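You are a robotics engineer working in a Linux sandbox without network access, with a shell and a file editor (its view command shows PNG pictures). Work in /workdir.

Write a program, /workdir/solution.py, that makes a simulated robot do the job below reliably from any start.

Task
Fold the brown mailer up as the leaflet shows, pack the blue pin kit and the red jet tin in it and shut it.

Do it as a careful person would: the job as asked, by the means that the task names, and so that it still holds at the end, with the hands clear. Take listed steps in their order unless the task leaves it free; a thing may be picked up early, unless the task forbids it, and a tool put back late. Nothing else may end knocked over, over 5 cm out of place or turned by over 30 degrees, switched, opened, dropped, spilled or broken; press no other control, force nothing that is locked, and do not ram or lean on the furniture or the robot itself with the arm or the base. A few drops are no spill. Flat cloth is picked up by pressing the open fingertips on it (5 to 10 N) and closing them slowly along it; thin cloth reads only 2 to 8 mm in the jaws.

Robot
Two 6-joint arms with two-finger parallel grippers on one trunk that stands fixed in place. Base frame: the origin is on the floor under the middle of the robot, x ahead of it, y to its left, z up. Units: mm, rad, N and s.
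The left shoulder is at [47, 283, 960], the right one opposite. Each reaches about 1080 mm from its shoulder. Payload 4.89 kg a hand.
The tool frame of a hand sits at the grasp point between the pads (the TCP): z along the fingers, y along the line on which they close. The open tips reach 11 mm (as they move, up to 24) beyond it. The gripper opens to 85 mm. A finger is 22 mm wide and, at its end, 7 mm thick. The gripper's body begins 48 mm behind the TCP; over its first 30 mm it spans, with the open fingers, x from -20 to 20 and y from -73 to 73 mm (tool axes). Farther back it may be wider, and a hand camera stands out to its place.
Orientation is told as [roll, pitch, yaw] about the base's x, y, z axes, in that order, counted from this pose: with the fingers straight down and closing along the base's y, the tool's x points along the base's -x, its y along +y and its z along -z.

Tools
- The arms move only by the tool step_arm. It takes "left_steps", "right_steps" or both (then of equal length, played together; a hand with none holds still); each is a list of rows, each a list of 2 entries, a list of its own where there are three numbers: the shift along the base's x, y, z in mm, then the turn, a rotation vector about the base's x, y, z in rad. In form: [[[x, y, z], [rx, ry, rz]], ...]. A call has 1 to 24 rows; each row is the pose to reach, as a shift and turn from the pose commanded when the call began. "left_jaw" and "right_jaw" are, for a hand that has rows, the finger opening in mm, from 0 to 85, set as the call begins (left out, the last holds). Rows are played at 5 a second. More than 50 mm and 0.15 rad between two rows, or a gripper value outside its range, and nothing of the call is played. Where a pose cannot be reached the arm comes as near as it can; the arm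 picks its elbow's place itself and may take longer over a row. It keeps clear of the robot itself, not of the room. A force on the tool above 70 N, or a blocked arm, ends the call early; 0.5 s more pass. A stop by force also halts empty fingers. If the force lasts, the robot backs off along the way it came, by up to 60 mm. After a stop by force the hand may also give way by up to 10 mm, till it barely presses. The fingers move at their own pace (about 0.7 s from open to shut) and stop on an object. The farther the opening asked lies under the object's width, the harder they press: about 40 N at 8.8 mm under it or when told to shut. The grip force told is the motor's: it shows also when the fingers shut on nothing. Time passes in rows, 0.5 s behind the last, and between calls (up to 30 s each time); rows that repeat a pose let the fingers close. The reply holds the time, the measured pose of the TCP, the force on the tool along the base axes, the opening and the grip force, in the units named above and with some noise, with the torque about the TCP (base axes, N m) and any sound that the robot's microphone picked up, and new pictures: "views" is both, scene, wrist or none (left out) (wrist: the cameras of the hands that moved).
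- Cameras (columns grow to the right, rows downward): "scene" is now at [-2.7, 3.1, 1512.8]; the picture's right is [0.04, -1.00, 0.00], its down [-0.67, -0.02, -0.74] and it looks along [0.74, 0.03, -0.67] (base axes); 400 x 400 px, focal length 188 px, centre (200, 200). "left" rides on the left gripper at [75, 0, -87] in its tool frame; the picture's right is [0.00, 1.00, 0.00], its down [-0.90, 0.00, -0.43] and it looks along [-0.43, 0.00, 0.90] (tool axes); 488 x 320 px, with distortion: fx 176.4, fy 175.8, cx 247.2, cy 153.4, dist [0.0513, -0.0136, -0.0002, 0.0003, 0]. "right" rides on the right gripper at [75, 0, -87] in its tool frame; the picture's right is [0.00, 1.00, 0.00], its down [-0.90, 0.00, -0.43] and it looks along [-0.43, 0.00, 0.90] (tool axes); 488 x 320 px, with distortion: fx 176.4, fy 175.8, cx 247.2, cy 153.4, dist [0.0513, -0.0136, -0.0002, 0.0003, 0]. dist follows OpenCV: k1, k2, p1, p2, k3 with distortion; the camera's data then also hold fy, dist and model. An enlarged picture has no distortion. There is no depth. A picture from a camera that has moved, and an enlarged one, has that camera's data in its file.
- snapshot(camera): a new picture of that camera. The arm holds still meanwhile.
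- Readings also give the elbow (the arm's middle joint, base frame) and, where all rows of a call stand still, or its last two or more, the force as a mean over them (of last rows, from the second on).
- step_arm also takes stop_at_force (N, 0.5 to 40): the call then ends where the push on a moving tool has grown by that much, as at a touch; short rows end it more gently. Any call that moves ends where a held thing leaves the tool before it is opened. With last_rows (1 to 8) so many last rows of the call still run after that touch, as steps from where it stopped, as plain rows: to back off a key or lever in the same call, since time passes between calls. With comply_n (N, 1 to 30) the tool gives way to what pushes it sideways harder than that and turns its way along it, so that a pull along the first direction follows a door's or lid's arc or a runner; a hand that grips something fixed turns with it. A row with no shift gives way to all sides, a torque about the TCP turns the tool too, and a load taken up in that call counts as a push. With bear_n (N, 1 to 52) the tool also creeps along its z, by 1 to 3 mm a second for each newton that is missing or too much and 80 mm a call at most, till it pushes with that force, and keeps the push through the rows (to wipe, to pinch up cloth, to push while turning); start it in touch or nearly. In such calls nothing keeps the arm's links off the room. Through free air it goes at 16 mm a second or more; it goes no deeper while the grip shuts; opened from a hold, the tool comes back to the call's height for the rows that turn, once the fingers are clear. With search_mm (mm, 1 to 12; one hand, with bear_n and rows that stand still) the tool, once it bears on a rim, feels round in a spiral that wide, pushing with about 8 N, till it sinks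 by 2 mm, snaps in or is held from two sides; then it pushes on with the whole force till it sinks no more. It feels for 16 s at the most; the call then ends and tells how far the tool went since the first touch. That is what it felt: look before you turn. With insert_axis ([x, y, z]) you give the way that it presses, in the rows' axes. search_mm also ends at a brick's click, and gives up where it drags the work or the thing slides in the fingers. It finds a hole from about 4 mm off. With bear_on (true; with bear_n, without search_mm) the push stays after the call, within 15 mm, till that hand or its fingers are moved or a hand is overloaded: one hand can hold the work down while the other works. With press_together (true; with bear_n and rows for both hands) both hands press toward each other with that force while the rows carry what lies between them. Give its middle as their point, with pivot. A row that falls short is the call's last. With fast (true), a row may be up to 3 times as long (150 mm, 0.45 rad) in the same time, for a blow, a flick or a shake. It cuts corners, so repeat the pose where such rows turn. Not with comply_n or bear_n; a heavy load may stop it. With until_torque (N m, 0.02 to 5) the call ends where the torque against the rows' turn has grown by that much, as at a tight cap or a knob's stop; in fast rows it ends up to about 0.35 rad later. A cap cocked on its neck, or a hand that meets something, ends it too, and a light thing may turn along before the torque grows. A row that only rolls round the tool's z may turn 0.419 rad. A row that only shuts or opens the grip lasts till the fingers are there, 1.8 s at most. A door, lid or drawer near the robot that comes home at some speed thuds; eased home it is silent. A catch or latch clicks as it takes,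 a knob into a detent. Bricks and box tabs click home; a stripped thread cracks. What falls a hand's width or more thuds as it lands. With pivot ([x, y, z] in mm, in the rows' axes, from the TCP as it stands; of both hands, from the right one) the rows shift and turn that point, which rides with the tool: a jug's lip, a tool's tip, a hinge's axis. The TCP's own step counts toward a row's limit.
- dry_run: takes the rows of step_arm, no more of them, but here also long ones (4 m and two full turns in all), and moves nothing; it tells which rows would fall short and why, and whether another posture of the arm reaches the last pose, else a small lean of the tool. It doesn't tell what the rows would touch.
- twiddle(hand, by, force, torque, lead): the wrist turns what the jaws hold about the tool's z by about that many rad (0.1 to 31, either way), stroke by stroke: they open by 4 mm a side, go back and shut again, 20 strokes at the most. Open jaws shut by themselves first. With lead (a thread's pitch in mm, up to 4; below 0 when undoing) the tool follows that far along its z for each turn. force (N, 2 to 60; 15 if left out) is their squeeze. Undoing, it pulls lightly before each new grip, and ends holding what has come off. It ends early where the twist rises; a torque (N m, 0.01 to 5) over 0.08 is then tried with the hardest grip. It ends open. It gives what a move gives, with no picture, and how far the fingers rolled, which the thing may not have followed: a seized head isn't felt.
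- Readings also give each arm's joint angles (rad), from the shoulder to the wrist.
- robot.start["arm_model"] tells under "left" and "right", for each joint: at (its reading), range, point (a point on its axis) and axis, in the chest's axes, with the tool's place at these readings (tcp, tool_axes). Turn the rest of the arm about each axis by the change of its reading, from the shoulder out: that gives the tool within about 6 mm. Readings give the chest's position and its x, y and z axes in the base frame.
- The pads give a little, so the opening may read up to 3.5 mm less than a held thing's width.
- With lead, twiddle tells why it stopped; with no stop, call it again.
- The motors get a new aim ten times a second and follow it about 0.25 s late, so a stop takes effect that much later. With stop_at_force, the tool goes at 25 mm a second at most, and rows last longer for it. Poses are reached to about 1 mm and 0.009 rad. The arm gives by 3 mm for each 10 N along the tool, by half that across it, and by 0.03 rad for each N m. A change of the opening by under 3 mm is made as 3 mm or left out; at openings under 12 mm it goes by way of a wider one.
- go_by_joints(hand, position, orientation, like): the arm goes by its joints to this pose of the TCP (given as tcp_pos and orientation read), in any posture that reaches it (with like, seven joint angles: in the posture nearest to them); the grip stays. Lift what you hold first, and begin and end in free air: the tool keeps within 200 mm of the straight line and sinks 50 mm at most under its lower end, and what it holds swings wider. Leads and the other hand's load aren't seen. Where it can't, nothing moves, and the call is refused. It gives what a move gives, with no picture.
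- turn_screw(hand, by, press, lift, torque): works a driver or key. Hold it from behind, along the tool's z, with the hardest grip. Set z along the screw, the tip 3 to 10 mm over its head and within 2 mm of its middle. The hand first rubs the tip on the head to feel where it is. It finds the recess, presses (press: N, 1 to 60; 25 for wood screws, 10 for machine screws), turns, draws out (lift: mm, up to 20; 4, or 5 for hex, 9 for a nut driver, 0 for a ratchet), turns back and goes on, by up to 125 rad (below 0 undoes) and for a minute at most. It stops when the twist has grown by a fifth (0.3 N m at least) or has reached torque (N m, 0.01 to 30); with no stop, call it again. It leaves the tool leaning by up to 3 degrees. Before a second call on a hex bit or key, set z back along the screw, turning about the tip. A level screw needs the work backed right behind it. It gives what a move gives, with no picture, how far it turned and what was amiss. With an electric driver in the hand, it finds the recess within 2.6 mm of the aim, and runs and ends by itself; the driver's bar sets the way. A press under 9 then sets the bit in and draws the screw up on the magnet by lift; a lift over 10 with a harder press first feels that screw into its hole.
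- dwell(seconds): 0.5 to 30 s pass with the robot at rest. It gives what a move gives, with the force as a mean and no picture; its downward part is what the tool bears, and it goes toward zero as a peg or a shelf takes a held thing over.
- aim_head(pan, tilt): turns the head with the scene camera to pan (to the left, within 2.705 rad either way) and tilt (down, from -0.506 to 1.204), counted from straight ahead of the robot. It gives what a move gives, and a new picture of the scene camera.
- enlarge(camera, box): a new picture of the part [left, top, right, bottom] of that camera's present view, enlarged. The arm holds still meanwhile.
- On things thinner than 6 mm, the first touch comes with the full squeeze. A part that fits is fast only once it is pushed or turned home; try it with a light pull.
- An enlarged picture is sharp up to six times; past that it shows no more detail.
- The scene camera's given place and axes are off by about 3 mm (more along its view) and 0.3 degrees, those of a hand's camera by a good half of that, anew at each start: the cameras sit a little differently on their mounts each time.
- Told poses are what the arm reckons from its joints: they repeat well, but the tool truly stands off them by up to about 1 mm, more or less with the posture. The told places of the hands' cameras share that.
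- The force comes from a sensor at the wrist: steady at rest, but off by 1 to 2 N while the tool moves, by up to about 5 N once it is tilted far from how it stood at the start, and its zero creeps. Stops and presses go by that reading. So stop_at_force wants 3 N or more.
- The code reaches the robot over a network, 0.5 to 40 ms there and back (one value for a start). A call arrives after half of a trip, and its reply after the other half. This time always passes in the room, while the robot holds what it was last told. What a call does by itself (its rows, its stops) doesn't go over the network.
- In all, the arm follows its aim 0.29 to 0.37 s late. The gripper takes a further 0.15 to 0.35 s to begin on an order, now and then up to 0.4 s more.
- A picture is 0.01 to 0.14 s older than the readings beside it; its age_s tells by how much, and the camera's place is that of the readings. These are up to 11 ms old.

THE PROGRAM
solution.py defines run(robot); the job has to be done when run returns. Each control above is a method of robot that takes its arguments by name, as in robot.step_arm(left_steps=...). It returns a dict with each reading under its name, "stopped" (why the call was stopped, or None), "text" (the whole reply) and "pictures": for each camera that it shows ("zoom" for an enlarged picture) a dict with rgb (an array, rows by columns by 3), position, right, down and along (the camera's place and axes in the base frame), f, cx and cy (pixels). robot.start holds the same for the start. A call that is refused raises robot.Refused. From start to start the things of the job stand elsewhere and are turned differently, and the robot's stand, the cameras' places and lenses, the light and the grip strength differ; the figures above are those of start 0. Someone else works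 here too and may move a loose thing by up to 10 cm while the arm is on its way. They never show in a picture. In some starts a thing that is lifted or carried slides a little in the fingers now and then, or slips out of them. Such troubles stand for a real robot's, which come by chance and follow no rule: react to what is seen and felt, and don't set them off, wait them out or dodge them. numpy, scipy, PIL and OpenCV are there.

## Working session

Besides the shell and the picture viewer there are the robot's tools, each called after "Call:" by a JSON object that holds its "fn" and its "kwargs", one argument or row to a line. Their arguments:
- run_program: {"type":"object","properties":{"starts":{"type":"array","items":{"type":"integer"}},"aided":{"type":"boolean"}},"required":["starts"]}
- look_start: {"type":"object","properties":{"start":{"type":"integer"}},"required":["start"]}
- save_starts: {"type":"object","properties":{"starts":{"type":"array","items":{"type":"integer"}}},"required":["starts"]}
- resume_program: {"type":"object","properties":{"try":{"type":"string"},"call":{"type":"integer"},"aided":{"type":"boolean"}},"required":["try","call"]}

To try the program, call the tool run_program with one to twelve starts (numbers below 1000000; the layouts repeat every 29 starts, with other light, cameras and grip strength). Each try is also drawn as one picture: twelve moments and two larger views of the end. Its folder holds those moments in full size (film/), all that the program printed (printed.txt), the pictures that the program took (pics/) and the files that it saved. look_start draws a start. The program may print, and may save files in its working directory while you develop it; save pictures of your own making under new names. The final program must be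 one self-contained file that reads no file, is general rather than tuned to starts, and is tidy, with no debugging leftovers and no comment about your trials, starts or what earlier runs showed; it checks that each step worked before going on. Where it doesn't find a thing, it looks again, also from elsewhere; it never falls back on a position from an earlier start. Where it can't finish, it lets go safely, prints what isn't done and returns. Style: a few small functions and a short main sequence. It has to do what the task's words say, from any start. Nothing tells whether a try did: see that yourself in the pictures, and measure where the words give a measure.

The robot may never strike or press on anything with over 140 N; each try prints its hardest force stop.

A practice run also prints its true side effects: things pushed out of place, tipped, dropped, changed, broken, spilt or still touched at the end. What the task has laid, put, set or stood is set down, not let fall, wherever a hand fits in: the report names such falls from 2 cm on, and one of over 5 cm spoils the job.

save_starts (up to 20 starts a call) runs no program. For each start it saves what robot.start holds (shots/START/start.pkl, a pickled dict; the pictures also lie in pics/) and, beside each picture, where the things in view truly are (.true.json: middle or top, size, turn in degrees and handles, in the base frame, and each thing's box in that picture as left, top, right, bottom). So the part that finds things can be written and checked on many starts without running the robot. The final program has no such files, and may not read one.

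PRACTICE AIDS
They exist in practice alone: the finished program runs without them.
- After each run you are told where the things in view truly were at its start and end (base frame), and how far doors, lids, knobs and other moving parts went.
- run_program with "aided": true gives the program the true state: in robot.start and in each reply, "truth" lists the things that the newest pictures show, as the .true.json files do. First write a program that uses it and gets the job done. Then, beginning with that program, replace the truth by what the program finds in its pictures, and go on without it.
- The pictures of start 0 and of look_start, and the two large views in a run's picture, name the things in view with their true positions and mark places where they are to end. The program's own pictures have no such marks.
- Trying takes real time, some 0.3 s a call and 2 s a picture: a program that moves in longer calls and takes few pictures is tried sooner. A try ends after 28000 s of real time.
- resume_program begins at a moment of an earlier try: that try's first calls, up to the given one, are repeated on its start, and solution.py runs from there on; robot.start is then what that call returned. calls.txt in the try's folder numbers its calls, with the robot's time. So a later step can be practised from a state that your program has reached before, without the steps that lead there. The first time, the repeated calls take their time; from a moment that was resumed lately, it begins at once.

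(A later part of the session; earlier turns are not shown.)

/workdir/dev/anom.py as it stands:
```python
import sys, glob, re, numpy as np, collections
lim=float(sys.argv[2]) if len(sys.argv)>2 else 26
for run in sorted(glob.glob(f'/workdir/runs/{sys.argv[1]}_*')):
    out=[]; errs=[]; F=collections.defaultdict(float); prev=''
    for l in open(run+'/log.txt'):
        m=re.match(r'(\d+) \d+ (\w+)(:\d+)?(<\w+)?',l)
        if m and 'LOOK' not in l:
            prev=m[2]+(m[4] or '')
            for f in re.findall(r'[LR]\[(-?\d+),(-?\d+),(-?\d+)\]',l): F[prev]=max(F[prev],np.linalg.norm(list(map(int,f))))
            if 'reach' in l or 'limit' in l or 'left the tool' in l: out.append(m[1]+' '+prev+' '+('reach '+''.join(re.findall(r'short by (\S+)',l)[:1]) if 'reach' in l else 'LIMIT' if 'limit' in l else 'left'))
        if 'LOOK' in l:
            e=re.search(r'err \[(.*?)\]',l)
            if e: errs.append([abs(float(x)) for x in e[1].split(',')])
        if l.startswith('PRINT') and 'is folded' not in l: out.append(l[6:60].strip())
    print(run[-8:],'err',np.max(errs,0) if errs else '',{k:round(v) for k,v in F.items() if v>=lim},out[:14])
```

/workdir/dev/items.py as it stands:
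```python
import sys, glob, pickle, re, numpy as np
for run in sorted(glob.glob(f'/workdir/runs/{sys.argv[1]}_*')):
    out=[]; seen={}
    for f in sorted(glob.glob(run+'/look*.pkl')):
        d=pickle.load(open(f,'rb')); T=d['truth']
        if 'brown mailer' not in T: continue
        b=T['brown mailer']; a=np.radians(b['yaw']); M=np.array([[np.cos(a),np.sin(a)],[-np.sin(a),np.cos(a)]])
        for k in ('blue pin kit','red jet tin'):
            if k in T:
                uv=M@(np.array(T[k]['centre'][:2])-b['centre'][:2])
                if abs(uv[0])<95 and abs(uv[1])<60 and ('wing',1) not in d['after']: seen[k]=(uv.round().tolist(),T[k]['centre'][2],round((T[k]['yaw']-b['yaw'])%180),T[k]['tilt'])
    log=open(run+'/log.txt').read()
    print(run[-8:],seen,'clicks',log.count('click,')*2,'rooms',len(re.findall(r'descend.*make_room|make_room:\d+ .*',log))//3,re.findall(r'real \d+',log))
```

Call:
{"fn": "run_program", "kwargs": {
  "starts": [88,90,91,92,93,94,95,97,110,114],
  "aided": true
}}

```text
start 88: the program ran to its end; ended at 699 s after 339 calls; force stops 0; side effects: none; picture: runs/039_start88/film.png
truly, at the start (base frame, mm): brown mailer middle [690.0, 134.0, 741.0], turned -68.0 degrees; blue pin kit middle [723.0, 493.0, 749.0], turned 49.0 degrees; brown mailer inside top [694.0, 136.0, 743.0], turned -68.0 degrees; red jet tin middle [665.0, -147.0, 749.0], turned -102.0 degrees; brown mailer right front ear middle [654.0, -10.0, 741.0], turned to -0.0 degrees (shut 90.0, open 0.0); brown mailer left inner wall middle [616.0, 319.0, 741.0], turned to 0.0 degrees (shut 90.0, open 0.0); brown mailer left wall top middle [629.0, 287.0, 741.0], turned to 0.0 degrees (shut 90.0, open 0.0); brown mailer left outer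 wall middle [642.0, 255.0, 741.0], turned to -0.0 degrees (shut 90.0, open 0.0); brown mailer left back ear middle [726.0, 278.0, 741.0], turned to 0.0 degrees (shut 90.0, open 0.0); brown mailer right inner wall middle [764.0, -51.0, 741.0], turned to 0.0 degrees (shut 90.0, open 0.0); brown mailer right wall top middle [752.0, -19.0, 741.0], turned to 0.0 degrees (shut 90.0, open 0.0); brown mailer right outer wall middle [739.0, 13.0, 741.0], turned to -0.0 degrees (shut 90.0, open 0.0); brown mailer front wall middle [609.0, 101.0, 741.0], turned to 0.0 degrees (shut 90.0, open 0.0); brown mailer left front ear middle [565.0, 213.0, 741.0], turned to -0.0 degrees (shut 90.0, open 0.0); brown mailer left lid wing middle [812.0, 301.0, 741.0], turned to 0.0 degrees (shut 90.0, open 0.0); brown mailer right back ear middle [815.0, 55.0, 741.0], turned to 0.0 degrees (shut 90.0, open 0.0)
truly, at the end (base frame, mm): brown mailer left wall top middle [627.0, 95.0, 805.0], turned to 85.5 degrees (shut 90.0, open 0.0); brown mailer right wall top middle [625.0, -95.0, 805.0], turned to 80.6 degrees (shut 90.0, open 0.0); brown mailer left outer wall middle [627.0, 98.0, 773.0], turned to 89.6 degrees (shut 90.0, open 0.0); brown mailer right outer wall middle [625.0, -99.0, 773.0], turned to 89.6 degrees (shut 90.0, open 0.0); brown mailer left inner wall middle [627.0, 91.0, 774.0], turned to 93.8 degrees (shut 90.0, open 0.0); brown mailer right inner wall middle [625.0, -92.0, 775.0], turned to 98.6 degrees (shut 90.0, open 0.0); brown mailer lid middle [626.0, 0.0, 803.0], turned to 90.5 degrees (shut 90.0, open 0.0); brown mailer back wall middle [682.0, -1.0, 773.0], turned to 91.2 degrees (shut 90.0, open 0.0); brown mailer tuck flap middle [572.0, 0.0, 773.0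], turned to 89.1 degrees (shut 90.0, open 0.0); brown mailer front wall middle [569.0, 0.0, 773.0], turned to 89.2 degrees (shut 90.0, open 0.0)
truly, parts that move: brown mailer right front ear turns from 90 (shut) to 0 (open) degrees: -0 at the start, -19.2 to 152 on the way, 89.5 at the end; brown mailer left inner wall turns from 90 (shut) to 0 (open) degrees: 0 at the start, 0 to 106.7 on the way, 93.8 at the end; brown mailer left wall top turns from 90 (shut) to 0 (open) degrees: 0 at the start, 0 to 98.5 on the way, 85.5 at the end; brown mailer left outer wall turns from 90 (shut) to 0 (open) degrees: -0 at the start, -0 to 90.4 on the way, 89.6 at the end; brown mailer left back ear turns from 90 (shut) to 0 (open) degrees: 0 at the start, -13.3 to 153.4 on the way, 89.5 at the end; brown mailer right inner wall turns from 90 (shut) to 0 (open) degrees: 0 at the start, -0.1 to 108.5 on the way, 98.6 at the end; brown mailer right wall top turns from 90 (shut) to 0 (open) degrees: 0 at the start, -0.1 to 89.3 on the way, 80.6 at the end; brown mailer right outer wall turns from 90 (shut) to 0 (open) degrees: -0 at the start, -0 to 90.4 on the way, 89.6 at the end
The mailer is folded, packed and shut.

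start 90: the program ran to its end; ended at 730 s after 357 calls; force stops 0; side effects: none; picture: runs/039_start90/film.png
truly, at the start (base frame, mm): brown mailer middle [780.0, 62.0, 741.0], turned -68.0 degrees; blue pin kit middle [821.0, 338.0, 749.0], turned -55.0 degrees; brown mailer inside top [783.0, 63.0, 743.0], turned -68.0 degrees; red jet tin middle [669.0, -334.0, 749.0], turned 74.0 degrees; brown mailer right front ear middle [744.0, -82.0, 741.0], turned to -0.0 degrees (shut 90.0, open 0.0); brown mailer right inner wall middle [854.0, -123.0, 741.0], turned to 0.0 degrees (shut 90.0, open 0.0); brown mailer right wall top middle [841.0, -91.0, 741.0], turned to 0.0 degrees (shut 90.0, open 0.0); brown mailer right outer wall middle [828.0, -59.0, 741.0], turned to -0.0 degrees (shut 90.0, open 0.0); brown mailer front wall middle [698.0, 29.0, 741.0], turned to 0.0 degrees (shut 90.0, open 0.0); brown mailer left inner wall middle [706.0, 247.0, 741.0], turned to 0.0 degrees (shut 90.0, open 0.0); brown mailer left wall top middle [718.0, 215.0, 741.0], turned to 0.0 degrees (shut 90.0, open 0.0); brown mailer left front ear middle [655.0, 141.0, 741.0], turned to -0.0 degrees (shut 90.0, open 0.0); brown mailer left outer wall middle [731.0, 182.0, 741.0], turned to -0.0 degrees (shut 90.0, open 0.0); brown mailer right back ear middle [905.0, -17.0, 741.0], turned to 0.0 degrees (shut 90.0, open 0.0); brown mailer left back ear middle [816.0, 205.0, 741.0], turned to 0.0 degrees (shut 90.0, open 0.0); brown mailer back wall middle [861.0, 95.0, 741.0], turned to -0.0 degrees (shut 90.0, open 0.0)
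truly, at the end (base frame, mm): brown mailer right wall top middle [667.0, -98.0, 805.0], turned to 84.5 degrees (shut 90.0, open 0.0); brown mailer left wall top middle [669.0, 92.0, 805.0], turned to 81.0 degrees (shut 90.0, open 0.0); brown mailer right outer wall middle [667.0, -101.0, 773.0], turned to 89.6 degrees (shut 90.0, open 0.0); brown mailer left outer wall middle [670.0, 96.0, 773.0], turned to 89.6 degrees (shut 90.0, open 0.0); brown mailer right inner wall middle [667.0, -94.0, 774.0], turned to 94.8 degrees (shut 90.0, open 0.0); brown mailer left inner wall middle [669.0, 89.0, 775.0], turned to 98.2 degrees (shut 90.0, open 0.0); brown mailer lid middle [668.0, -3.0, 802.0], turned to 91.2 degrees (shut 90.0, open 0.0); brown mailer back wall middle [724.0, -3.0, 773.0], turned to 91.2 degrees (shut 90.0, open 0.0); brown mailer front wall middle [611.0, -2.0, 773.0], turned to 89.2 degrees (shut 90.0, open 0.0)
truly, parts that move: brown mailer right front ear turns from 90 (shut) to 0 (open) degrees: -0 at the start, -19.1 to 155.2 on the way, 89.5 at the end; brown mailer right inner wall turns from 90 (shut) to 0 (open) degrees: 0 at the start, -0.1 to 107.3 on the way, 94.8 at the end; brown mailer right wall top turns from 90 (shut) to 0 (open) degrees: 0 at the start, -0.1 to 96.7 on the way, 84.5 at the end; brown mailer right outer wall turns from 90 (shut) to 0 (open) degrees: -0 at the start, -0 to 90.4 on the way, 89.6 at the end; brown mailer front wall turns from 90 (shut) to 0 (open) degrees: 0 at the start, 0 to 143.3 on the way, 89.2 at the end; brown mailer left inner wall turns from 90 (shut) to 0 (open) degrees: 0 at the start, 0 to 107.6 on the way, 98.2 at the end; brown mailer left wall top turns from 90 (shut) to 0 (open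) degrees: 0 at the start, 0 to 98 on the way, 81 at the end; brown mailer left front ear turns from 90 (shut) to 0 (open) degrees: -0 at the start, -19.1 to 153.1 on the way, 89.5 at the end
The mailer is folded, packed and shut.

start 91: the program ran to its end; ended at 726 s after 339 calls; force stops 0; side effects: none; picture: runs/039_start91/film.png
truly, at the start (base frame, mm): brown mailer middle [754.0, 87.0, 741.0], turned -132.0 degrees; blue pin kit middle [723.0, 360.0, 749.0], turned -162.0 degrees; brown mailer inside top [757.0, 84.0, 743.0], turned -132.0 degrees; red jet tin middle [829.0, -353.0, 749.0], turned 71.0 degrees; brown mailer right inner wall middle [622.0, -63.0, 741.0], turned to 0.0 degrees (shut 90.0, open 0.0); brown mailer right wall top middle [645.0, -37.0, 741.0], turned to 0.0 degrees (shut 90.0, open 0.0); brown mailer right back ear middle [739.0, -61.0, 741.0], turned to 0.0 degrees (shut 90.0, open 0.0); brown mailer right outer wall middle [668.0, -11.0, 741.0], turned to -0.0 degrees (shut 90.0, open 0.0); brown mailer right lid wing middle [812.0, -112.0, 741.0], turned to 0.0 degrees (shut 90.0, open 0.0); brown mailer right front ear middle [610.0, 54.0, 741.0], turned to -0.0 degrees (shut 90.0, open 0.0); brown mailer front wall middle [688.0, 145.0, 741.0], turned to 0.0 degrees (shut 90.0, open 0.0); brown mailer back wall middle [820.0, 28.0, 741.0], turned to -0.0 degrees (shut 90.0, open 0.0); brown mailer left front ear middle [769.0, 234.0, 741.0], turned to -0.0 degrees (shut 90.0, open 0.0); brown mailer lid middle [885.0, -29.0, 741.0], turned to -0.0 degrees (shut 90.0, open 0.0); brown mailer tuck flap middle [947.0, -84.0, 741.0], turned to -0.0 degrees (shut 90.0, open 0.0)
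truly, at the end (base frame, mm): brown mailer left wall top middle [676.0, 94.0, 805.0], turned to 84.3 degrees (shut 90.0, open 0.0); brown mailer right wall top middle [674.0, -97.0, 805.0], turned to 83.6 degrees (shut 90.0, open 0.0); brown mailer left outer wall middle [676.0, 97.0, 773.0], turned to 89.6 degrees (shut 90.0, open 0.0); brown mailer right outer wall middle [674.0, -100.0, 773.0], turned to 89.6 degrees (shut 90.0, open 0.0); brown mailer left lid wing middle [676.0, 85.0, 779.0], turned to 91.6 degrees (shut 90.0, open 0.0); brown mailer left inner wall middle [676.0, 90.0, 774.0], turned to 95.0 degrees (shut 90.0, open 0.0); brown mailer right inner wall middle [674.0, -93.0, 774.0], turned to 95.7 degrees (shut 90.0, open 0.0); brown mailer lid middle [675.0, -2.0, 802.0], turned to 91.1 degrees (shut 90.0, open 0.0); brown mailer tuck flap middle [621.0, -1.0, 772.0], turned to 88.5 degrees (shut 90.0, open 0.0); brown mailer front wall middle [618.0, -1.0, 773.0], turned to 89.2 degrees (shut 90.0, open 0.0)
truly, parts that move: brown mailer right inner wall turns from 90 (shut) to 0 (open) degrees: 0 at the start, -0.1 to 106.9 on the way, 95.7 at the end; brown mailer right wall top turns from 90 (shut) to 0 (open) degrees: 0 at the start, -0.1 to 94 on the way, 83.6 at the end; brown mailer right back ear turns from 90 (shut) to 0 (open) degrees: 0 at the start, -23 to 150.8 on the way, 89.5 at the end; brown mailer right outer wall turns from 90 (shut) to 0 (open) degrees: -0 at the start, -0 to 90.4 on the way, 89.6 at the end; brown mailer right lid wing turns from 90 (shut) to 0 (open) degrees: 0 at the start, 0 to 157.2 on the way, 91 at the end; brown mailer right front ear turns from 90 (shut) to 0 (open) degrees: -0 at the start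, -19.2 to 152.2 on the way, 89.5 at the end; brown mailer front wall turns from 90 (shut) to 0 (open) degrees: 0 at the start, 0 to 143.3 on the way, 89.2 at the end; brown mailer back wall turns from 90 (shut) to 0 (open) degrees: -0 at the start, -0.3 to 147.3 on the way, 89.8 at the end
The mailer is folded, packed and shut.

start 92: the program ran to its end; ended at 743 s after 356 calls; force stops 0; side effects: none; picture: runs/039_start92/film.png
truly, at the start (base frame, mm): brown mailer middle [754.0, -89.0, 741.0], turned -57.0 degrees; blue pin kit middle [817.0, 248.0, 749.0], turned -106.0 degrees; brown mailer inside top [758.0, -87.0, 743.0], turned -57.0 degrees; red jet tin middle [623.0, -346.0, 749.0], turned -134.0 degrees; brown mailer left inner wall middle [645.0, 78.0, 741.0], turned to 0.0 degrees (shut 90.0, open 0.0); brown mailer left wall top middle [664.0, 49.0, 741.0], turned to 0.0 degrees (shut 90.0, open 0.0); brown mailer left back ear middle [761.0, 59.0, 741.0], turned to 0.0 degrees (shut 90.0, open 0.0); brown mailer left outer wall middle [683.0, 20.0, 741.0], turned to -0.0 degrees (shut 90.0, open 0.0); brown mailer left lid wing middle [840.0, 99.0, 741.0], turned to 0.0 degrees (shut 90.0, open 0.0); brown mailer left front ear middle [616.0, -36.0, 741.0], turned to -0.0 degrees (shut 90.0, open 0.0); brown mailer back wall middle [828.0, -40.0, 741.0], turned to -0.0 degrees (shut 90.0, open 0.0); brown mailer lid middle [900.0, 7.0, 741.0], turned to -0.0 degrees (shut 90.0, open 0.0); brown mailer right front ear middle [748.0, -237.0, 741.0], turned to -0.0 degrees (shut 90.0, open 0.0); brown mailer tuck flap middle [969.0, 52.0, 741.0], turned to -0.0 degrees (shut 90.0, open 0.0); brown mailer right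 inner wall middle [863.0, -255.0, 741.0], turned to 0.0 degrees (shut 90.0, open 0.0); brown mailer front wall middle [681.0, -137.0, 741.0], turned to 0.0 degrees (shut 90.0, open 0.0)
truly, at the end (base frame, mm): brown mailer left wall top middle [624.0, 94.0, 805.0], turned to 87.5 degrees (shut 90.0, open 0.0); brown mailer right wall top middle [623.0, -96.0, 805.0], turned to 85.6 degrees (shut 90.0, open 0.0); brown mailer left outer wall middle [624.0, 98.0, 773.0], turned to 89.6 degrees (shut 90.0, open 0.0); brown mailer right outer wall middle [623.0, -99.0, 773.0], turned to 89.6 degrees (shut 90.0, open 0.0); brown mailer left lid wing middle [624.0, 85.0, 780.0], turned to 92.7 degrees (shut 90.0, open 0.0); brown mailer right lid wing middle [624.0, -88.0, 780.0], turned to 90.3 degrees (shut 90.0, open 0.0); brown mailer left inner wall middle [624.0, 91.0, 774.0], turned to 91.8 degrees (shut 90.0, open 0.0); brown mailer right inner wall middle [623.0, -92.0, 774.0], turned to 93.7 degrees (shut 90.0, open 0.0); brown mailer lid middle [624.0, -1.0, 803.0], turned to 90.4 degrees (shut 90.0, open 0.0); brown mailer back wall middle [679.0, -1.0, 773.0], turned to 91.2 degrees (shut 90.0, open 0.0); brown mailer tuck flap middle [570.0, -1.0, 773.0], turned to 89.3 degrees (shut 90.0, open 0.0); brown mailer front wall middle [567.0, -1.0, 773.0], turned to 89.2 degrees (shut 90.0, open 0.0)
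truly, parts that move: brown mailer left inner wall turns from 90 (shut) to 0 (open) degrees: 0 at the start, 0 to 99.7 on the way, 91.8 at the end; brown mailer left wall top turns from 90 (shut) to 0 (open) degrees: 0 at the start, 0 to 98.1 on the way, 87.5 at the end; brown mailer left back ear turns from 90 (shut) to 0 (open) degrees: 0 at the start, -14.7 to 155.7 on the way, 89.5 at the end; brown mailer left outer wall turns from 90 (shut) to 0 (open) degrees: -0 at the start, -0 to 90.4 on the way, 89.6 at the end; brown mailer left lid wing turns from 90 (shut) to 0 (open) degrees: 0 at the start, -1.5 to 159.9 on the way, 92.7 at the end; brown mailer left front ear turns from 90 (shut) to 0 (open) degrees: -0 at the start, -21.3 to 151.8 on the way, 89.5 at the end; brown mailer back wall turns from 90 (shut) to 0 (open) degrees: -0 at the start, -0.2 to 147.6 on the way, 91.2 at the end; brown mailer lid turns from 90 (shut) to 0 (open) degrees: -0 at the start, -58.7 to 90.4 on the way, 90.4 at the end
The mailer is folded, packed and shut.

start 93: the program ran to its end; ended at 689 s after 339 calls; force stops 0; side effects: none; picture: runs/039_start93/film.png
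truly, at the start (base frame, mm): brown mailer middle [736.0, 34.0, 741.0], turned -128.0 degrees; blue pin kit middle [858.0, 373.0, 749.0], turned -168.0 degrees; brown mailer inside top [739.0, 32.0, 743.0], turned -128.0 degrees; red jet tin middle [700.0, -278.0, 749.0], turned 102.0 degrees; brown mailer right inner wall middle [612.0, -122.0, 741.0], turned to 0.0 degrees (shut 90.0, open 0.0); brown mailer right wall top middle [634.0, -95.0, 741.0], turned to 0.0 degrees (shut 90.0, open 0.0); brown mailer left front ear middle [743.0, 182.0, 741.0], turned to -0.0 degrees (shut 90.0, open 0.0); brown mailer right outer wall middle [655.0, -68.0, 741.0], turned to -0.0 degrees (shut 90.0, open 0.0); brown mailer right back ear middle [729.0, -114.0, 741.0], turned to 0.0 degrees (shut 90.0, open 0.0); brown mailer right front ear middle [594.0, -6.0, 741.0], turned to -0.0 degrees (shut 90.0, open 0.0); brown mailer right lid wing middle [804.0, -161.0, 741.0], turned to 0.0 degrees (shut 90.0, open 0.0); brown mailer left inner wall middle [860.0, 190.0, 741.0], turned to 0.0 degrees (shut 90.0, open 0.0); brown mailer left wall top middle [839.0, 163.0, 741.0], turned to 0.0 degrees (shut 90.0, open 0.0); brown mailer front wall middle [667.0, 89.0, 741.0], turned to 0.0 degrees (shut 90.0, open 0.0); brown mailer left outer wall middle [817.0, 136.0, 741.0], turned to -0.0 degrees (shut 90.0, open 0.0); brown mailer back wall middle [805.0, -21.0, 741.0], turned to -0.0 degrees (shut 90.0, open 0.0)
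truly, at the end (base frame, mm): brown mailer right wall top middle [671.0, -98.0, 805.0], turned to 80.9 degrees (shut 90.0, open 0.0); brown mailer left wall top middle [674.0, 92.0, 805.0], turned to 83.2 degrees (shut 90.0, open 0.0); brown mailer left outer wall middle [675.0, 95.0, 773.0], turned to 89.6 degrees (shut 90.0, open 0.0); brown mailer right outer wall middle [671.0, -102.0, 773.0], turned to 89.6 degrees (shut 90.0, open 0.0); brown mailer right inner wall middle [671.0, -95.0, 775.0], turned to 98.3 degrees (shut 90.0, open 0.0); brown mailer left inner wall middle [674.0, 88.0, 774.0], turned to 96.1 degrees (shut 90.0, open 0.0); brown mailer lid middle [673.0, -3.0, 803.0], turned to 91.0 degrees (shut 90.0, open 0.0); brown mailer back wall middle [729.0, -4.0, 773.0], turned to 91.0 degrees (shut 90.0, open 0.0); brown mailer tuck flap middle [619.0, -2.0, 772.0], turned to 88.6 degrees (shut 90.0, open 0.0); brown mailer front wall middle [616.0, -2.0, 773.0], turned to 89.3 degrees (shut 90.0, open 0.0)
truly, parts that move: brown mailer right inner wall turns from 90 (shut) to 0 (open) degrees: 0 at the start, -0.1 to 106.8 on the way, 98.3 at the end; brown mailer right wall top turns from 90 (shut) to 0 (open) degrees: 0 at the start, -0.1 to 90.5 on the way, 80.9 at the end; brown mailer left front ear turns from 90 (shut) to 0 (open) degrees: -0 at the start, -17 to 154.1 on the way, 89.5 at the end; brown mailer right outer wall turns from 90 (shut) to 0 (open) degrees: -0 at the start, -0 to 90.4 on the way, 89.6 at the end; brown mailer right back ear turns from 90 (shut) to 0 (open) degrees: 0 at the start, -23.5 to 153.2 on the way, 89.5 at the end; brown mailer right front ear turns from 90 (shut) to 0 (open) degrees: -0 at the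 start, -17 to 155.1 on the way, 89.5 at the end; brown mailer right lid wing turns from 90 (shut) to 0 (open) degrees: 0 at the start, 0 to 158.8 on the way, 91.9 at the end; brown mailer left inner wall turns from 90 (shut) to 0 (open) degrees: 0 at the start, 0 to 107.1 on the way, 96.1 at the end
The mailer is folded, packed and shut.

start 94: the program ran to its end; ended at 717 s after 339 calls; force stops 0; side effects: none; picture: runs/039_start94/film.png
truly, at the start (base frame, mm): brown mailer middle [732.0, 153.0, 741.0], turned -69.0 degrees; blue pin kit middle [674.0, 460.0, 749.0], turned 122.0 degrees; brown mailer inside top [736.0, 155.0, 743.0], turned -69.0 degrees; red jet tin middle [726.0, -265.0, 749.0], turned -92.0 degrees; brown mailer left front ear middle [608.0, 234.0, 741.0], turned to -0.0 degrees (shut 90.0, open 0.0); brown mailer left inner wall middle [661.0, 339.0, 741.0], turned to 0.0 degrees (shut 90.0, open 0.0); brown mailer left wall top middle [673.0, 307.0, 741.0], turned to 0.0 degrees (shut 90.0, open 0.0); brown mailer left outer wall middle [686.0, 275.0, 741.0], turned to -0.0 degrees (shut 90.0, open 0.0); brown mailer front wall middle [651.0, 122.0, 741.0], turned to 0.0 degrees (shut 90.0, open 0.0); brown mailer left back ear middle [770.0, 297.0, 741.0], turned to 0.0 degrees (shut 90.0, open 0.0); brown mailer right front ear middle [695.0, 10.0, 741.0], turned to -0.0 degrees (shut 90.0, open 0.0); brown mailer right wall top middle [792.0, 0.0, 741.0], turned to 0.0 degrees (shut 90.0, open 0.0); brown mailer right outer wall middle [779.0, 32.0, 741.0], turned to -0.0 degrees (shut 90.0, open 0.0); brown mailer right inner wall middle [804.0, -32.0, 741.0], turned to 0.0 degrees (shut 90.0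, open 0.0); brown mailer back wall middle [815.0, 185.0, 741.0], turned to -0.0 degrees (shut 90.0, open 0.0); brown mailer left lid wing middle [856.0, 319.0, 741.0], turned to 0.0 degrees (shut 90.0, open 0.0)
truly, at the end (base frame, mm): brown mailer right wall top middle [626.0, -98.0, 805.0], turned to 80.2 degrees (shut 90.0, open 0.0); brown mailer left wall top middle [626.0, 92.0, 805.0], turned to 85.2 degrees (shut 90.0, open 0.0); brown mailer right outer wall middle [626.0, -102.0, 773.0], turned to 89.6 degrees (shut 90.0, open 0.0); brown mailer left outer wall middle [626.0, 96.0, 773.0], turned to 89.6 degrees (shut 90.0, open 0.0); brown mailer right inner wall middle [626.0, -94.0, 775.0], turned to 99.1 degrees (shut 90.0, open 0.0); brown mailer left lid wing middle [627.0, 84.0, 779.0], turned to 90.8 degrees (shut 90.0, open 0.0); brown mailer left inner wall middle [626.0, 88.0, 774.0], turned to 94.1 degrees (shut 90.0, open 0.0); brown mailer lid middle [627.0, -3.0, 802.0], turned to 91.3 degrees (shut 90.0, open 0.0); brown mailer back wall middle [682.0, -3.0, 773.0], turned to 91.1 degrees (shut 90.0, open 0.0); brown mailer tuck flap middle [573.0, -3.0, 772.0], turned to 88.3 degrees (shut 90.0, open 0.0); brown mailer front wall middle [570.0, -3.0, 773.0], turned to 89.3 degrees (shut 90.0, open 0.0)
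truly, parts that move: brown mailer left front ear turns from 90 (shut) to 0 (open) degrees: -0 at the start, -20 to 154.5 on the way, 89.5 at the end; brown mailer left inner wall turns from 90 (shut) to 0 (open) degrees: 0 at the start, 0 to 99.1 on the way, 94.1 at the end; brown mailer left wall top turns from 90 (shut) to 0 (open) degrees: 0 at the start, 0 to 98.1 on the way, 85.2 at the end; brown mailer left outer wall turns from 90 (shut) to 0 (open) degrees: -0 at the start, -0 to 90.4 on the way, 89.6 at the end; brown mailer front wall turns from 90 (shut) to 0 (open) degrees: 0 at the start, 0 to 143.6 on the way, 89.3 at the end; brown mailer left back ear turns from 90 (shut) to 0 (open) degrees: 0 at the start, -13.7 to 151.5 on the way, 89.5 at the end; brown mailer right front ear turns from 90 (shut) to 0 (open) degrees: -0 at the start, -20 to 154 on the way, 89.5 at the end; brown mailer right wall top turns from 90 (shut) to 0 (open) degrees: 0 at the start, -0.1 to 92.2 on the way, 80.2 at the end
The mailer is folded, packed and shut.

start 95: the program ran to its end; ended at 682 s after 329 calls; force stops 0; side effects: none; picture: runs/039_start95/film.png
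truly, at the start (base frame, mm): brown mailer middle [676.0, -23.0, 741.0], turned -68.0 degrees; blue pin kit middle [752.0, 308.0, 749.0], turned -116.0 degrees; brown mailer inside top [680.0, -22.0, 743.0], turned -68.0 degrees; red jet tin middle [854.0, -295.0, 749.0], turned 26.0 degrees; brown mailer left inner wall middle [602.0, 162.0, 741.0], turned to 0.0 degrees (shut 90.0, open 0.0); brown mailer left back ear middle [712.0, 121.0, 741.0], turned to 0.0 degrees (shut 90.0, open 0.0); brown mailer left wall top middle [615.0, 130.0, 741.0], turned to 0.0 degrees (shut 90.0, open 0.0); brown mailer left lid wing middle [797.0, 144.0, 741.0], turned to 0.0 degrees (shut 90.0, open 0.0); brown mailer right front ear middle [640.0, -167.0, 741.0], turned to -0.0 degrees (shut 90.0, open 0.0); brown mailer left outer wall middle [627.0, 98.0, 741.0], turned to -0.0 degrees (shut 90.0, open 0.0); brown mailer right inner wall middle [750.0, -208.0, 741.0], turned to 0.0 degrees (shut 90.0, open 0.0); brown mailer right wall top middle [737.0, -176.0, 741.0], turned to 0.0 degrees (shut 90.0, open 0.0); brown mailer right outer wall middle [724.0, -144.0, 741.0], turned to -0.0 degrees (shut 90.0, open 0.0); brown mailer left front ear middle [551.0, 56.0, 741.0], turned to -0.0 degrees (shut 90.0, open 0.0); brown mailer lid middle [838.0, 42.0, 741.0], turned to -0.0 degrees (shut 90.0, open 0.0); brown mailer back wall middle [758.0, 10.0, 741.0], turned to -0.0 degrees (shut 90.0, open 0.0)
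truly, at the end (base frame, mm): brown mailer middle [623.0, -1.0, 741.0], turned -90.0 degrees; brown mailer left wall top middle [624.0, 95.0, 805.0], turned to 85.3 degrees (shut 90.0, open 0.0); brown mailer right wall top middle [623.0, -96.0, 805.0], turned to 81.6 degrees (shut 90.0, open 0.0); brown mailer left outer wall middle [624.0, 98.0, 773.0], turned to 89.6 degrees (shut 90.0, open 0.0); brown mailer right outer wall middle [623.0, -99.0, 773.0], turned to 89.6 degrees (shut 90.0, open 0.0); brown mailer left inner wall middle [624.0, 91.0, 774.0], turned to 94.0 degrees (shut 90.0, open 0.0); brown mailer right inner wall middle [623.0, -92.0, 775.0], turned to 97.7 degrees (shut 90.0, open 0.0); brown mailer lid middle [624.0, -1.0, 802.0], turned to 91.4 degrees (shut 90.0, open 0.0); brown mailer back wall middle [679.0, -1.0, 773.0], turned to 91.0 degrees (shut 90.0, open 0.0); brown mailer tuck flap middle [570.0, 0.0, 772.0], turned to 88.2 degrees (shut 90.0, open 0.0); brown mailer front wall middle [567.0, 0.0, 773.0], turned to 89.3 degrees (shut 90.0, open 0.0)
truly, parts that move: brown mailer left inner wall turns from 90 (shut) to 0 (open) degrees: 0 at the start, 0 to 108.9 on the way, 94 at the end; brown mailer left back ear turns from 90 (shut) to 0 (open) degrees: 0 at the start, -12.9 to 155.6 on the way, 89.5 at the end; brown mailer left wall top turns from 90 (shut) to 0 (open) degrees: 0 at the start, 0 to 98.3 on the way, 85.3 at the end; brown mailer left lid wing turns from 90 (shut) to 0 (open) degrees: 0 at the start, -1.5 to 161.2 on the way, 93.4 at the end; brown mailer right front ear turns from 90 (shut) to 0 (open) degrees: -0 at the start, -23.3 to 151.4 on the way, 89.5 at the end; brown mailer left outer wall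 turns from 90 (shut) to 0 (open) degrees: -0 at the start, -0 to 90.4 on the way, 89.6 at the end; brown mailer right inner wall turns from 90 (shut) to 0 (open) degrees: 0 at the start, -0.1 to 107.1 on the way, 97.7 at the end; brown mailer right wall top turns from 90 (shut) to 0 (open) degrees: 0 at the start, -0.1 to 87.4 on the way, 81.6 at the end
The mailer is folded, packed and shut.

start 97: the program ran to its end; ended at 694 s after 337 calls; force stops 0; side effects: none; picture: runs/039_start97/film.png
truly, at the start (base frame, mm): brown mailer middle [688.0, -42.0, 741.0], turned -65.0 degrees; blue pin kit middle [730.0, 332.0, 749.0], turned -164.0 degrees; brown mailer inside top [691.0, -40.0, 743.0], turned -65.0 degrees; red jet tin middle [703.0, -351.0, 749.0], turned -133.0 degrees; brown mailer left inner wall middle [603.0, 138.0, 741.0], turned to 0.0 degrees (shut 90.0, open 0.0); brown mailer left wall top middle [618.0, 107.0, 741.0], turned to 0.0 degrees (shut 90.0, open 0.0); brown mailer right front ear middle [660.0, -188.0, 741.0], turned to -0.0 degrees (shut 90.0, open 0.0); brown mailer left outer wall middle [633.0, 76.0, 741.0], turned to -0.0 degrees (shut 90.0, open 0.0); brown mailer left front ear middle [558.0, 30.0, 741.0], turned to -0.0 degrees (shut 90.0, open 0.0); brown mailer right inner wall middle [772.0, -222.0, 741.0], turned to 0.0 degrees (shut 90.0, open 0.0); brown mailer right wall top middle [758.0, -191.0, 741.0], turned to 0.0 degrees (shut 90.0, open 0.0); brown mailer right outer wall middle [743.0, -160.0, 741.0], turned to -0.0 degrees (shut 90.0, open 0.0); brown mailer left back ear middle [715.0, 103.0, 741.0], turned to 0.0 degrees (shut 90.0, open 0.0); brown mailer front wall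 middle [608.0, -79.0, 741.0], turned to 0.0 degrees (shut 90.0, open 0.0); brown mailer left lid wing middle [799.0, 132.0, 741.0], turned to 0.0 degrees (shut 90.0, open 0.0); brown mailer right back ear middle [817.0, -114.0, 741.0], turned to 0.0 degrees (shut 90.0, open 0.0)
truly, at the end (base frame, mm): brown mailer middle [622.0, -4.0, 741.0], turned -90.0 degrees; brown mailer right wall top middle [621.0, -99.0, 805.0], turned to 80.7 degrees (shut 90.0, open 0.0); brown mailer left wall top middle [622.0, 92.0, 805.0], turned to 83.3 degrees (shut 90.0, open 0.0); brown mailer right outer wall middle [621.0, -102.0, 773.0], turned to 89.6 degrees (shut 90.0, open 0.0); brown mailer left outer wall middle [622.0, 95.0, 773.0], turned to 89.6 degrees (shut 90.0, open 0.0); brown mailer right inner wall middle [621.0, -95.0, 775.0], turned to 98.6 degrees (shut 90.0, open 0.0); brown mailer left inner wall middle [622.0, 88.0, 774.0], turned to 96.0 degrees (shut 90.0, open 0.0); brown mailer lid middle [622.0, -4.0, 803.0], turned to 90.9 degrees (shut 90.0, open 0.0); brown mailer tuck flap middle [568.0, -3.0, 773.0], turned to 88.7 degrees (shut 90.0, open 0.0); brown mailer front wall middle [565.0, -3.0, 773.0], turned to 89.3 degrees (shut 90.0, open 0.0)
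truly, parts that move: brown mailer left inner wall turns from 90 (shut) to 0 (open) degrees: 0 at the start, 0 to 106.7 on the way, 96 at the end; brown mailer left wall top turns from 90 (shut) to 0 (open) degrees: 0 at the start, 0 to 98.1 on the way, 83.3 at the end; brown mailer right front ear turns from 90 (shut) to 0 (open) degrees: -0 at the start, -14 to 152.3 on the way, 89.5 at the end; brown mailer left outer wall turns from 90 (shut) to 0 (open) degrees: -0 at the start, -0 to 90.4 on the way, 89.6 at the end; brown mailer left front ear turns from 90 (shut) to 0 (open) degrees: -0 at the start, -14 to 152 on the way, 89.5 at the end; brown mailer right inner wall turns from 90 (shut) to 0 (open) degrees: 0 at the start, -0.1 to 109.7 on the way, 98.6 at the end; brown mailer right wall top turns from 90 (shut) to 0 (open) degrees: 0 at the start, -0.1 to 89.3 on the way, 80.7 at the end; brown mailer right outer wall turns from 90 (shut) to 0 (open) degrees: -0 at the start, -0 to 90.4 on the way, 89.6 at the end
pack: the fingers missed the pin kit
The mailer is folded, packed and shut.

start 110: the program ran to its end; ended at 744 s after 374 calls; force stops 0; side effects: none; picture: runs/039_start110/film.png
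truly, at the start (base frame, mm): brown mailer middle [754.0, 34.0, 741.0], turned -73.0 degrees; blue pin kit middle [850.0, 315.0, 749.0], turned -11.0 degrees; brown mailer inside top [758.0, 35.0, 743.0], turned -73.0 degrees; red jet tin middle [950.0, -203.0, 749.0], turned 42.0 degrees; brown mailer left inner wall middle [694.0, 224.0, 741.0], turned to 0.0 degrees (shut 90.0, open 0.0); brown mailer left wall top middle [705.0, 191.0, 741.0], turned to 0.0 degrees (shut 90.0, open 0.0); brown mailer left outer wall middle [715.0, 158.0, 741.0], turned to -0.0 degrees (shut 90.0, open 0.0); brown mailer left front ear middle [635.0, 123.0, 741.0], turned to -0.0 degrees (shut 90.0, open 0.0); brown mailer left back ear middle [801.0, 175.0, 741.0], turned to 0.0 degrees (shut 90.0, open 0.0); brown mailer right front ear middle [707.0, -106.0, 741.0], turned to -0.0 degrees (shut 90.0, open 0.0); brown mailer left lid wing middle [888.0, 192.0, 741.0], turned to 0.0 degrees (shut 90.0, open 0.0); brown mailer front wall middle [670.0, 8.0, 741.0], turned to 0.0 degrees (shut 90.0, open 0.0); brown mailer right inner wall middle [814.0, -156.0, 741.0], turned to 0.0 degrees (shut 90.0, open 0.0); brown mailer back wall middle [838.0, 61.0, 741.0], turned to -0.0 degrees (shut 90.0, open 0.0); brown mailer right wall top middle [803.0, -123.0, 741.0], turned to 0.0 degrees (shut 90.0, open 0.0); brown mailer right outer wall middle [793.0, -90.0, 741.0], turned to -0.0 degrees (shut 90.0, open 0.0)
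truly, at the end (base frame, mm): brown mailer right wall top middle [674.0, -99.0, 805.0], turned to 80.5 degrees (shut 90.0, open 0.0); brown mailer left wall top middle [677.0, 92.0, 805.0], turned to 85.1 degrees (shut 90.0, open 0.0); brown mailer right outer wall middle [674.0, -102.0, 773.0], turned to 89.6 degrees (shut 90.0, open 0.0); brown mailer left outer wall middle [677.0, 95.0, 773.0], turned to 89.6 degrees (shut 90.0, open 0.0); brown mailer right inner wall middle [674.0, -95.0, 775.0], turned to 98.7 degrees (shut 90.0, open 0.0); brown mailer left inner wall middle [677.0, 88.0, 774.0], turned to 94.2 degrees (shut 90.0, open 0.0); brown mailer lid middle [676.0, -4.0, 802.0], turned to 91.2 degrees (shut 90.0, open 0.0); brown mailer back wall middle [731.0, -4.0, 773.0], turned to 91.2 degrees (shut 90.0, open 0.0); brown mailer tuck flap middle [621.0, -3.0, 772.0], turned to 88.4 degrees (shut 90.0, open 0.0); brown mailer front wall middle [618.0, -3.0, 773.0], turned to 89.2 degrees (shut 90.0, open 0.0)
truly, parts that move: brown mailer left inner wall turns from 90 (shut) to 0 (open) degrees: 0 at the start, 0 to 108.5 on the way, 94.2 at the end; brown mailer left wall top turns from 90 (shut) to 0 (open) degrees: 0 at the start, 0 to 98.2 on the way, 85.1 at the end; brown mailer left outer wall turns from 90 (shut) to 0 (open) degrees: -0 at the start, -0 to 90.4 on the way, 89.6 at the end; brown mailer left front ear turns from 90 (shut) to 0 (open) degrees: -0 at the start, -23.2 to 152.7 on the way, 89.5 at the end; brown mailer left back ear turns from 90 (shut) to 0 (open) degrees: 0 at the start, -13 to 154.1 on the way, 89.5 at the end; brown mailer right front ear turns from 90 (shut) to 0 (open) degrees: -0 at the start, -23.2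 to 152.7 on the way, 89.5 at the end; brown mailer left lid wing turns from 90 (shut) to 0 (open) degrees: 0 at the start, -1.5 to 157.2 on the way, 91.1 at the end; brown mailer front wall turns from 90 (shut) to 0 (open) degrees: 0 at the start, 0 to 144.8 on the way, 89.2 at the end
pack: the fingers missed the jet tin
pack: stopped in row 8 (right hand): the held thing left the tool; the commanded pose is now the measured one
The mailer is folded, packed and shut.

start 114: the program ran to its end; ended at 748 s after 352 calls; force stops 0; side effects: none; picture: runs/039_start114/film.png
truly, at the start (base frame, mm): brown mailer middle [768.0, 122.0, 741.0], turned 34.0 degrees; blue pin kit middle [908.0, 498.0, 749.0], turned 80.0 degrees; brown mailer inside top [766.0, 126.0, 743.0], turned 34.0 degrees; red jet tin middle [835.0, -149.0, 749.0], turned 106.0 degrees; brown mailer left inner wall middle [604.0, 11.0, 741.0], turned to -0.0 degrees (shut 90.0, open 0.0); brown mailer left wall top middle [632.0, 30.0, 741.0], turned to -0.0 degrees (shut 90.0, open 0.0); brown mailer left outer wall middle [661.0, 50.0, 741.0], turned to -0.0 degrees (shut 90.0, open 0.0); brown mailer left front ear middle [718.0, -17.0, 741.0], turned to -0.0 degrees (shut 90.0, open 0.0); brown mailer left back ear middle [621.0, 127.0, 741.0], turned to 0.0 degrees (shut 90.0, open 0.0)
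truly, at the end (base frame, mm): brown mailer right wall top middle [675.0, -99.0, 805.0], turned to 81.7 degrees (shut 90.0, open 0.0); brown mailer left wall top middle [675.0, 91.0, 805.0], turned to 84.3 degrees (shut 90.0, open 0.0); brown mailer right outer wall middle [675.0, -102.0, 773.0], turned to 89.6 degrees (shut 90.0, open 0.0); brown mailer left outer wall middle [675.0, 95.0, 773.0], turned to 89.6 degrees (shut 90.0, open 0.0); brown mailer right inner wall middle [675.0, -95.0, 774.0], turned to 97.6 degrees (shut 90.0, open 0.0); brown mailer left inner wall middle [675.0, 88.0, 774.0], turned to 95.0 degrees (shut 90.0, open 0.0); brown mailer lid middle [676.0, -4.0, 802.0], turned to 91.2 degrees (shut 90.0, open 0.0); brown mailer tuck flap middle [621.0, -4.0, 772.0], turned to 88.4 degrees (shut 90.0, open 0.0); brown mailer front wall middle [618.0, -4.0, 773.0], turned to 89.2 degrees (shut 90.0, open 0.0)
truly, parts that move: brown mailer left inner wall turns from 90 (shut) to 0 (open) degrees: -0 at the start, -0 to 102.8 on the way, 95 at the end; brown mailer left wall top turns from 90 (shut) to 0 (open) degrees: -0 at the start, -0 to 98.2 on the way, 84.3 at the end; brown mailer left outer wall turns from 90 (shut) to 0 (open) degrees: -0 at the start, -0 to 90.4 on the way, 89.6 at the end; brown mailer left front ear turns from 90 (shut) to 0 (open) degrees: -0 at the start, -19.6 to 153.1 on the way, 89.5 at the end; brown mailer left back ear turns from 90 (shut) to 0 (open) degrees: 0 at the start, -13.1 to 151.3 on the way, 89.5 at the end; brown mailer back wall turns from 90 (shut) to 0 (open) degrees: -0 at the start, -0.2 to 147 on the way, 89.8 at the end; brown mailer right back ear turns from 90 (shut) to 0 (open) degrees: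 0 at the start, -21.9 to 152.7 on the way, 89.5 at the end; brown mailer lid turns from 90 (shut) to 0 (open) degrees: -0 at the start, -58.7 to 91.2 on the way, 91.2 at the end
The mailer is folded, packed and shut.
```

```bash
cd /workdir/dev && ls; python3 items.py 039; python3 anom.py 039
```

```text
anom.py
d1.py
d2.py
d3.py
d4.py
d5.py
devtail.py
e1.py
e10.py
e2.py
e3.py
e4.py
e5.py
e6.py
e7.py
e8.py
e9.py
geo.py
items.py
layouts.pkl
lg.sh
lib.py
mk.sh
mock.py
mock2.py
model.py
mont.py
off.py
p0.py
p1.py
p2.py
p3.py
p4.py
p9.py
rect.py
res.py
show.sh
st.py
sub.py
t1.py
t2.py
top.py
tr.py
v1.py
v2.py
v3.py
v4.py
v5.py
v6.py
start110 {'blue pin kit': ([-48.0, 4.0], 752.0, 88, 0), 'red jet tin': ([19.0, 1.0], 752.0, 123, 0)} clicks 4 rooms 1 ['real 1464']
start114 {'blue pin kit': ([-48.0, 2.0], 752.0, 89, 0), 'red jet tin': ([20.0, -1.0], 752.0, 9, 0)} clicks 4 rooms 1 ['real 1471']
_start88 {'blue pin kit': ([-47.0, 5.0], 752.0, 88, 0), 'red jet tin': ([20.0, -1.0], 752.0, 155, 0)} clicks 4 rooms 1 ['real 1410']
_start90 {'blue pin kit': ([-49.0, 3.0], 752.0, 87, 0), 'red jet tin': ([18.0, -1.0], 752.0, 168, 0)} clicks 4 rooms 1 ['real 1411']
_start91 {'blue pin kit': ([-47.0, 2.0], 752.0, 88, 0), 'red jet tin': ([20.0, 3.0], 752.0, 167, 0)} clicks 4 rooms 1 ['real 1486']
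_start92 {'blue pin kit': ([-46.0, 3.0], 752.0, 88, 0), 'red jet tin': ([21.0, 2.0], 752.0, 145, 0)} clicks 4 rooms 1 ['real 1422']
_start93 {'blue pin kit': ([-50.0, 4.0], 752.0, 87, 0), 'red jet tin': ([19.0, 1.0], 752.0, 11, 0)} clicks 4 rooms 1 ['real 1380']
_start94 {'blue pin kit': ([-49.0, 4.0], 752.0, 88, 0), 'red jet tin': ([19.0, 1.0], 752.0, 176, 0)} clicks 4 rooms 1 ['real 1375']
_start95 {'blue pin kit': ([-47.0, 1.0], 752.0, 88, 0), 'red jet tin': ([21.0, 4.0], 752.0, 117, 0)} clicks 4 rooms 1 ['real 1396']
_start97 {'blue pin kit': ([-51.0, 4.0], 752.0, 88, 0), 'red jet tin': ([19.0, 1.0], 752.0, 145, 0)} clicks 4 rooms 1 ['real 1477']
start110 err [2.9 1.9 0.6] {'wait<bend_over': 37, 'bend_over<fold_back': 38} ['pack: the fingers missed the jet tin', '279 pack left', 'pack: stopped in row 8 (right hand): the held thing le', '367 shut left']
start114 err [0.8 2.7 0.5] {'wait<bend_over': 32, 'bend_over<fold_back': 33} []
_start88 err [0.8 1.2 0.6] {'wait<bend_over': 33, 'bend_over<fold_back': 33} []
_start90 err [0.8 2.2 0.7] {'wait<bend_over': 33, 'bend_over<fold_back': 34} ['350 shut left']
_start91 err [0.9 1.7 0.6] {'wait<bend_over': 34, 'bend_over<fold_back': 34} []
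_start92 err [1.6 2.5 0.6] {'wait<bend_over': 33, 'bend_over<fold_back': 34} ['222 roll_side left']
_start93 err [1.  2.5 0.8] {'wait<bend_over': 33, 'bend_over<fold_back': 33} []
_start94 err [0.9 2.5 0.5] {'wait<bend_over': 35, 'bend_over<fold_back': 37} []
_start95 err [3.1 2.1 0.6] {'wait<bend_over': 36, 'bend_over<fold_back': 37} []
_start97 err [1.1 2.7 0.5] {'wait<bend_over': 34, 'bend_over<fold_back': 34} ['188 roll_side left', 'pack: the fingers missed the pin kit']
```

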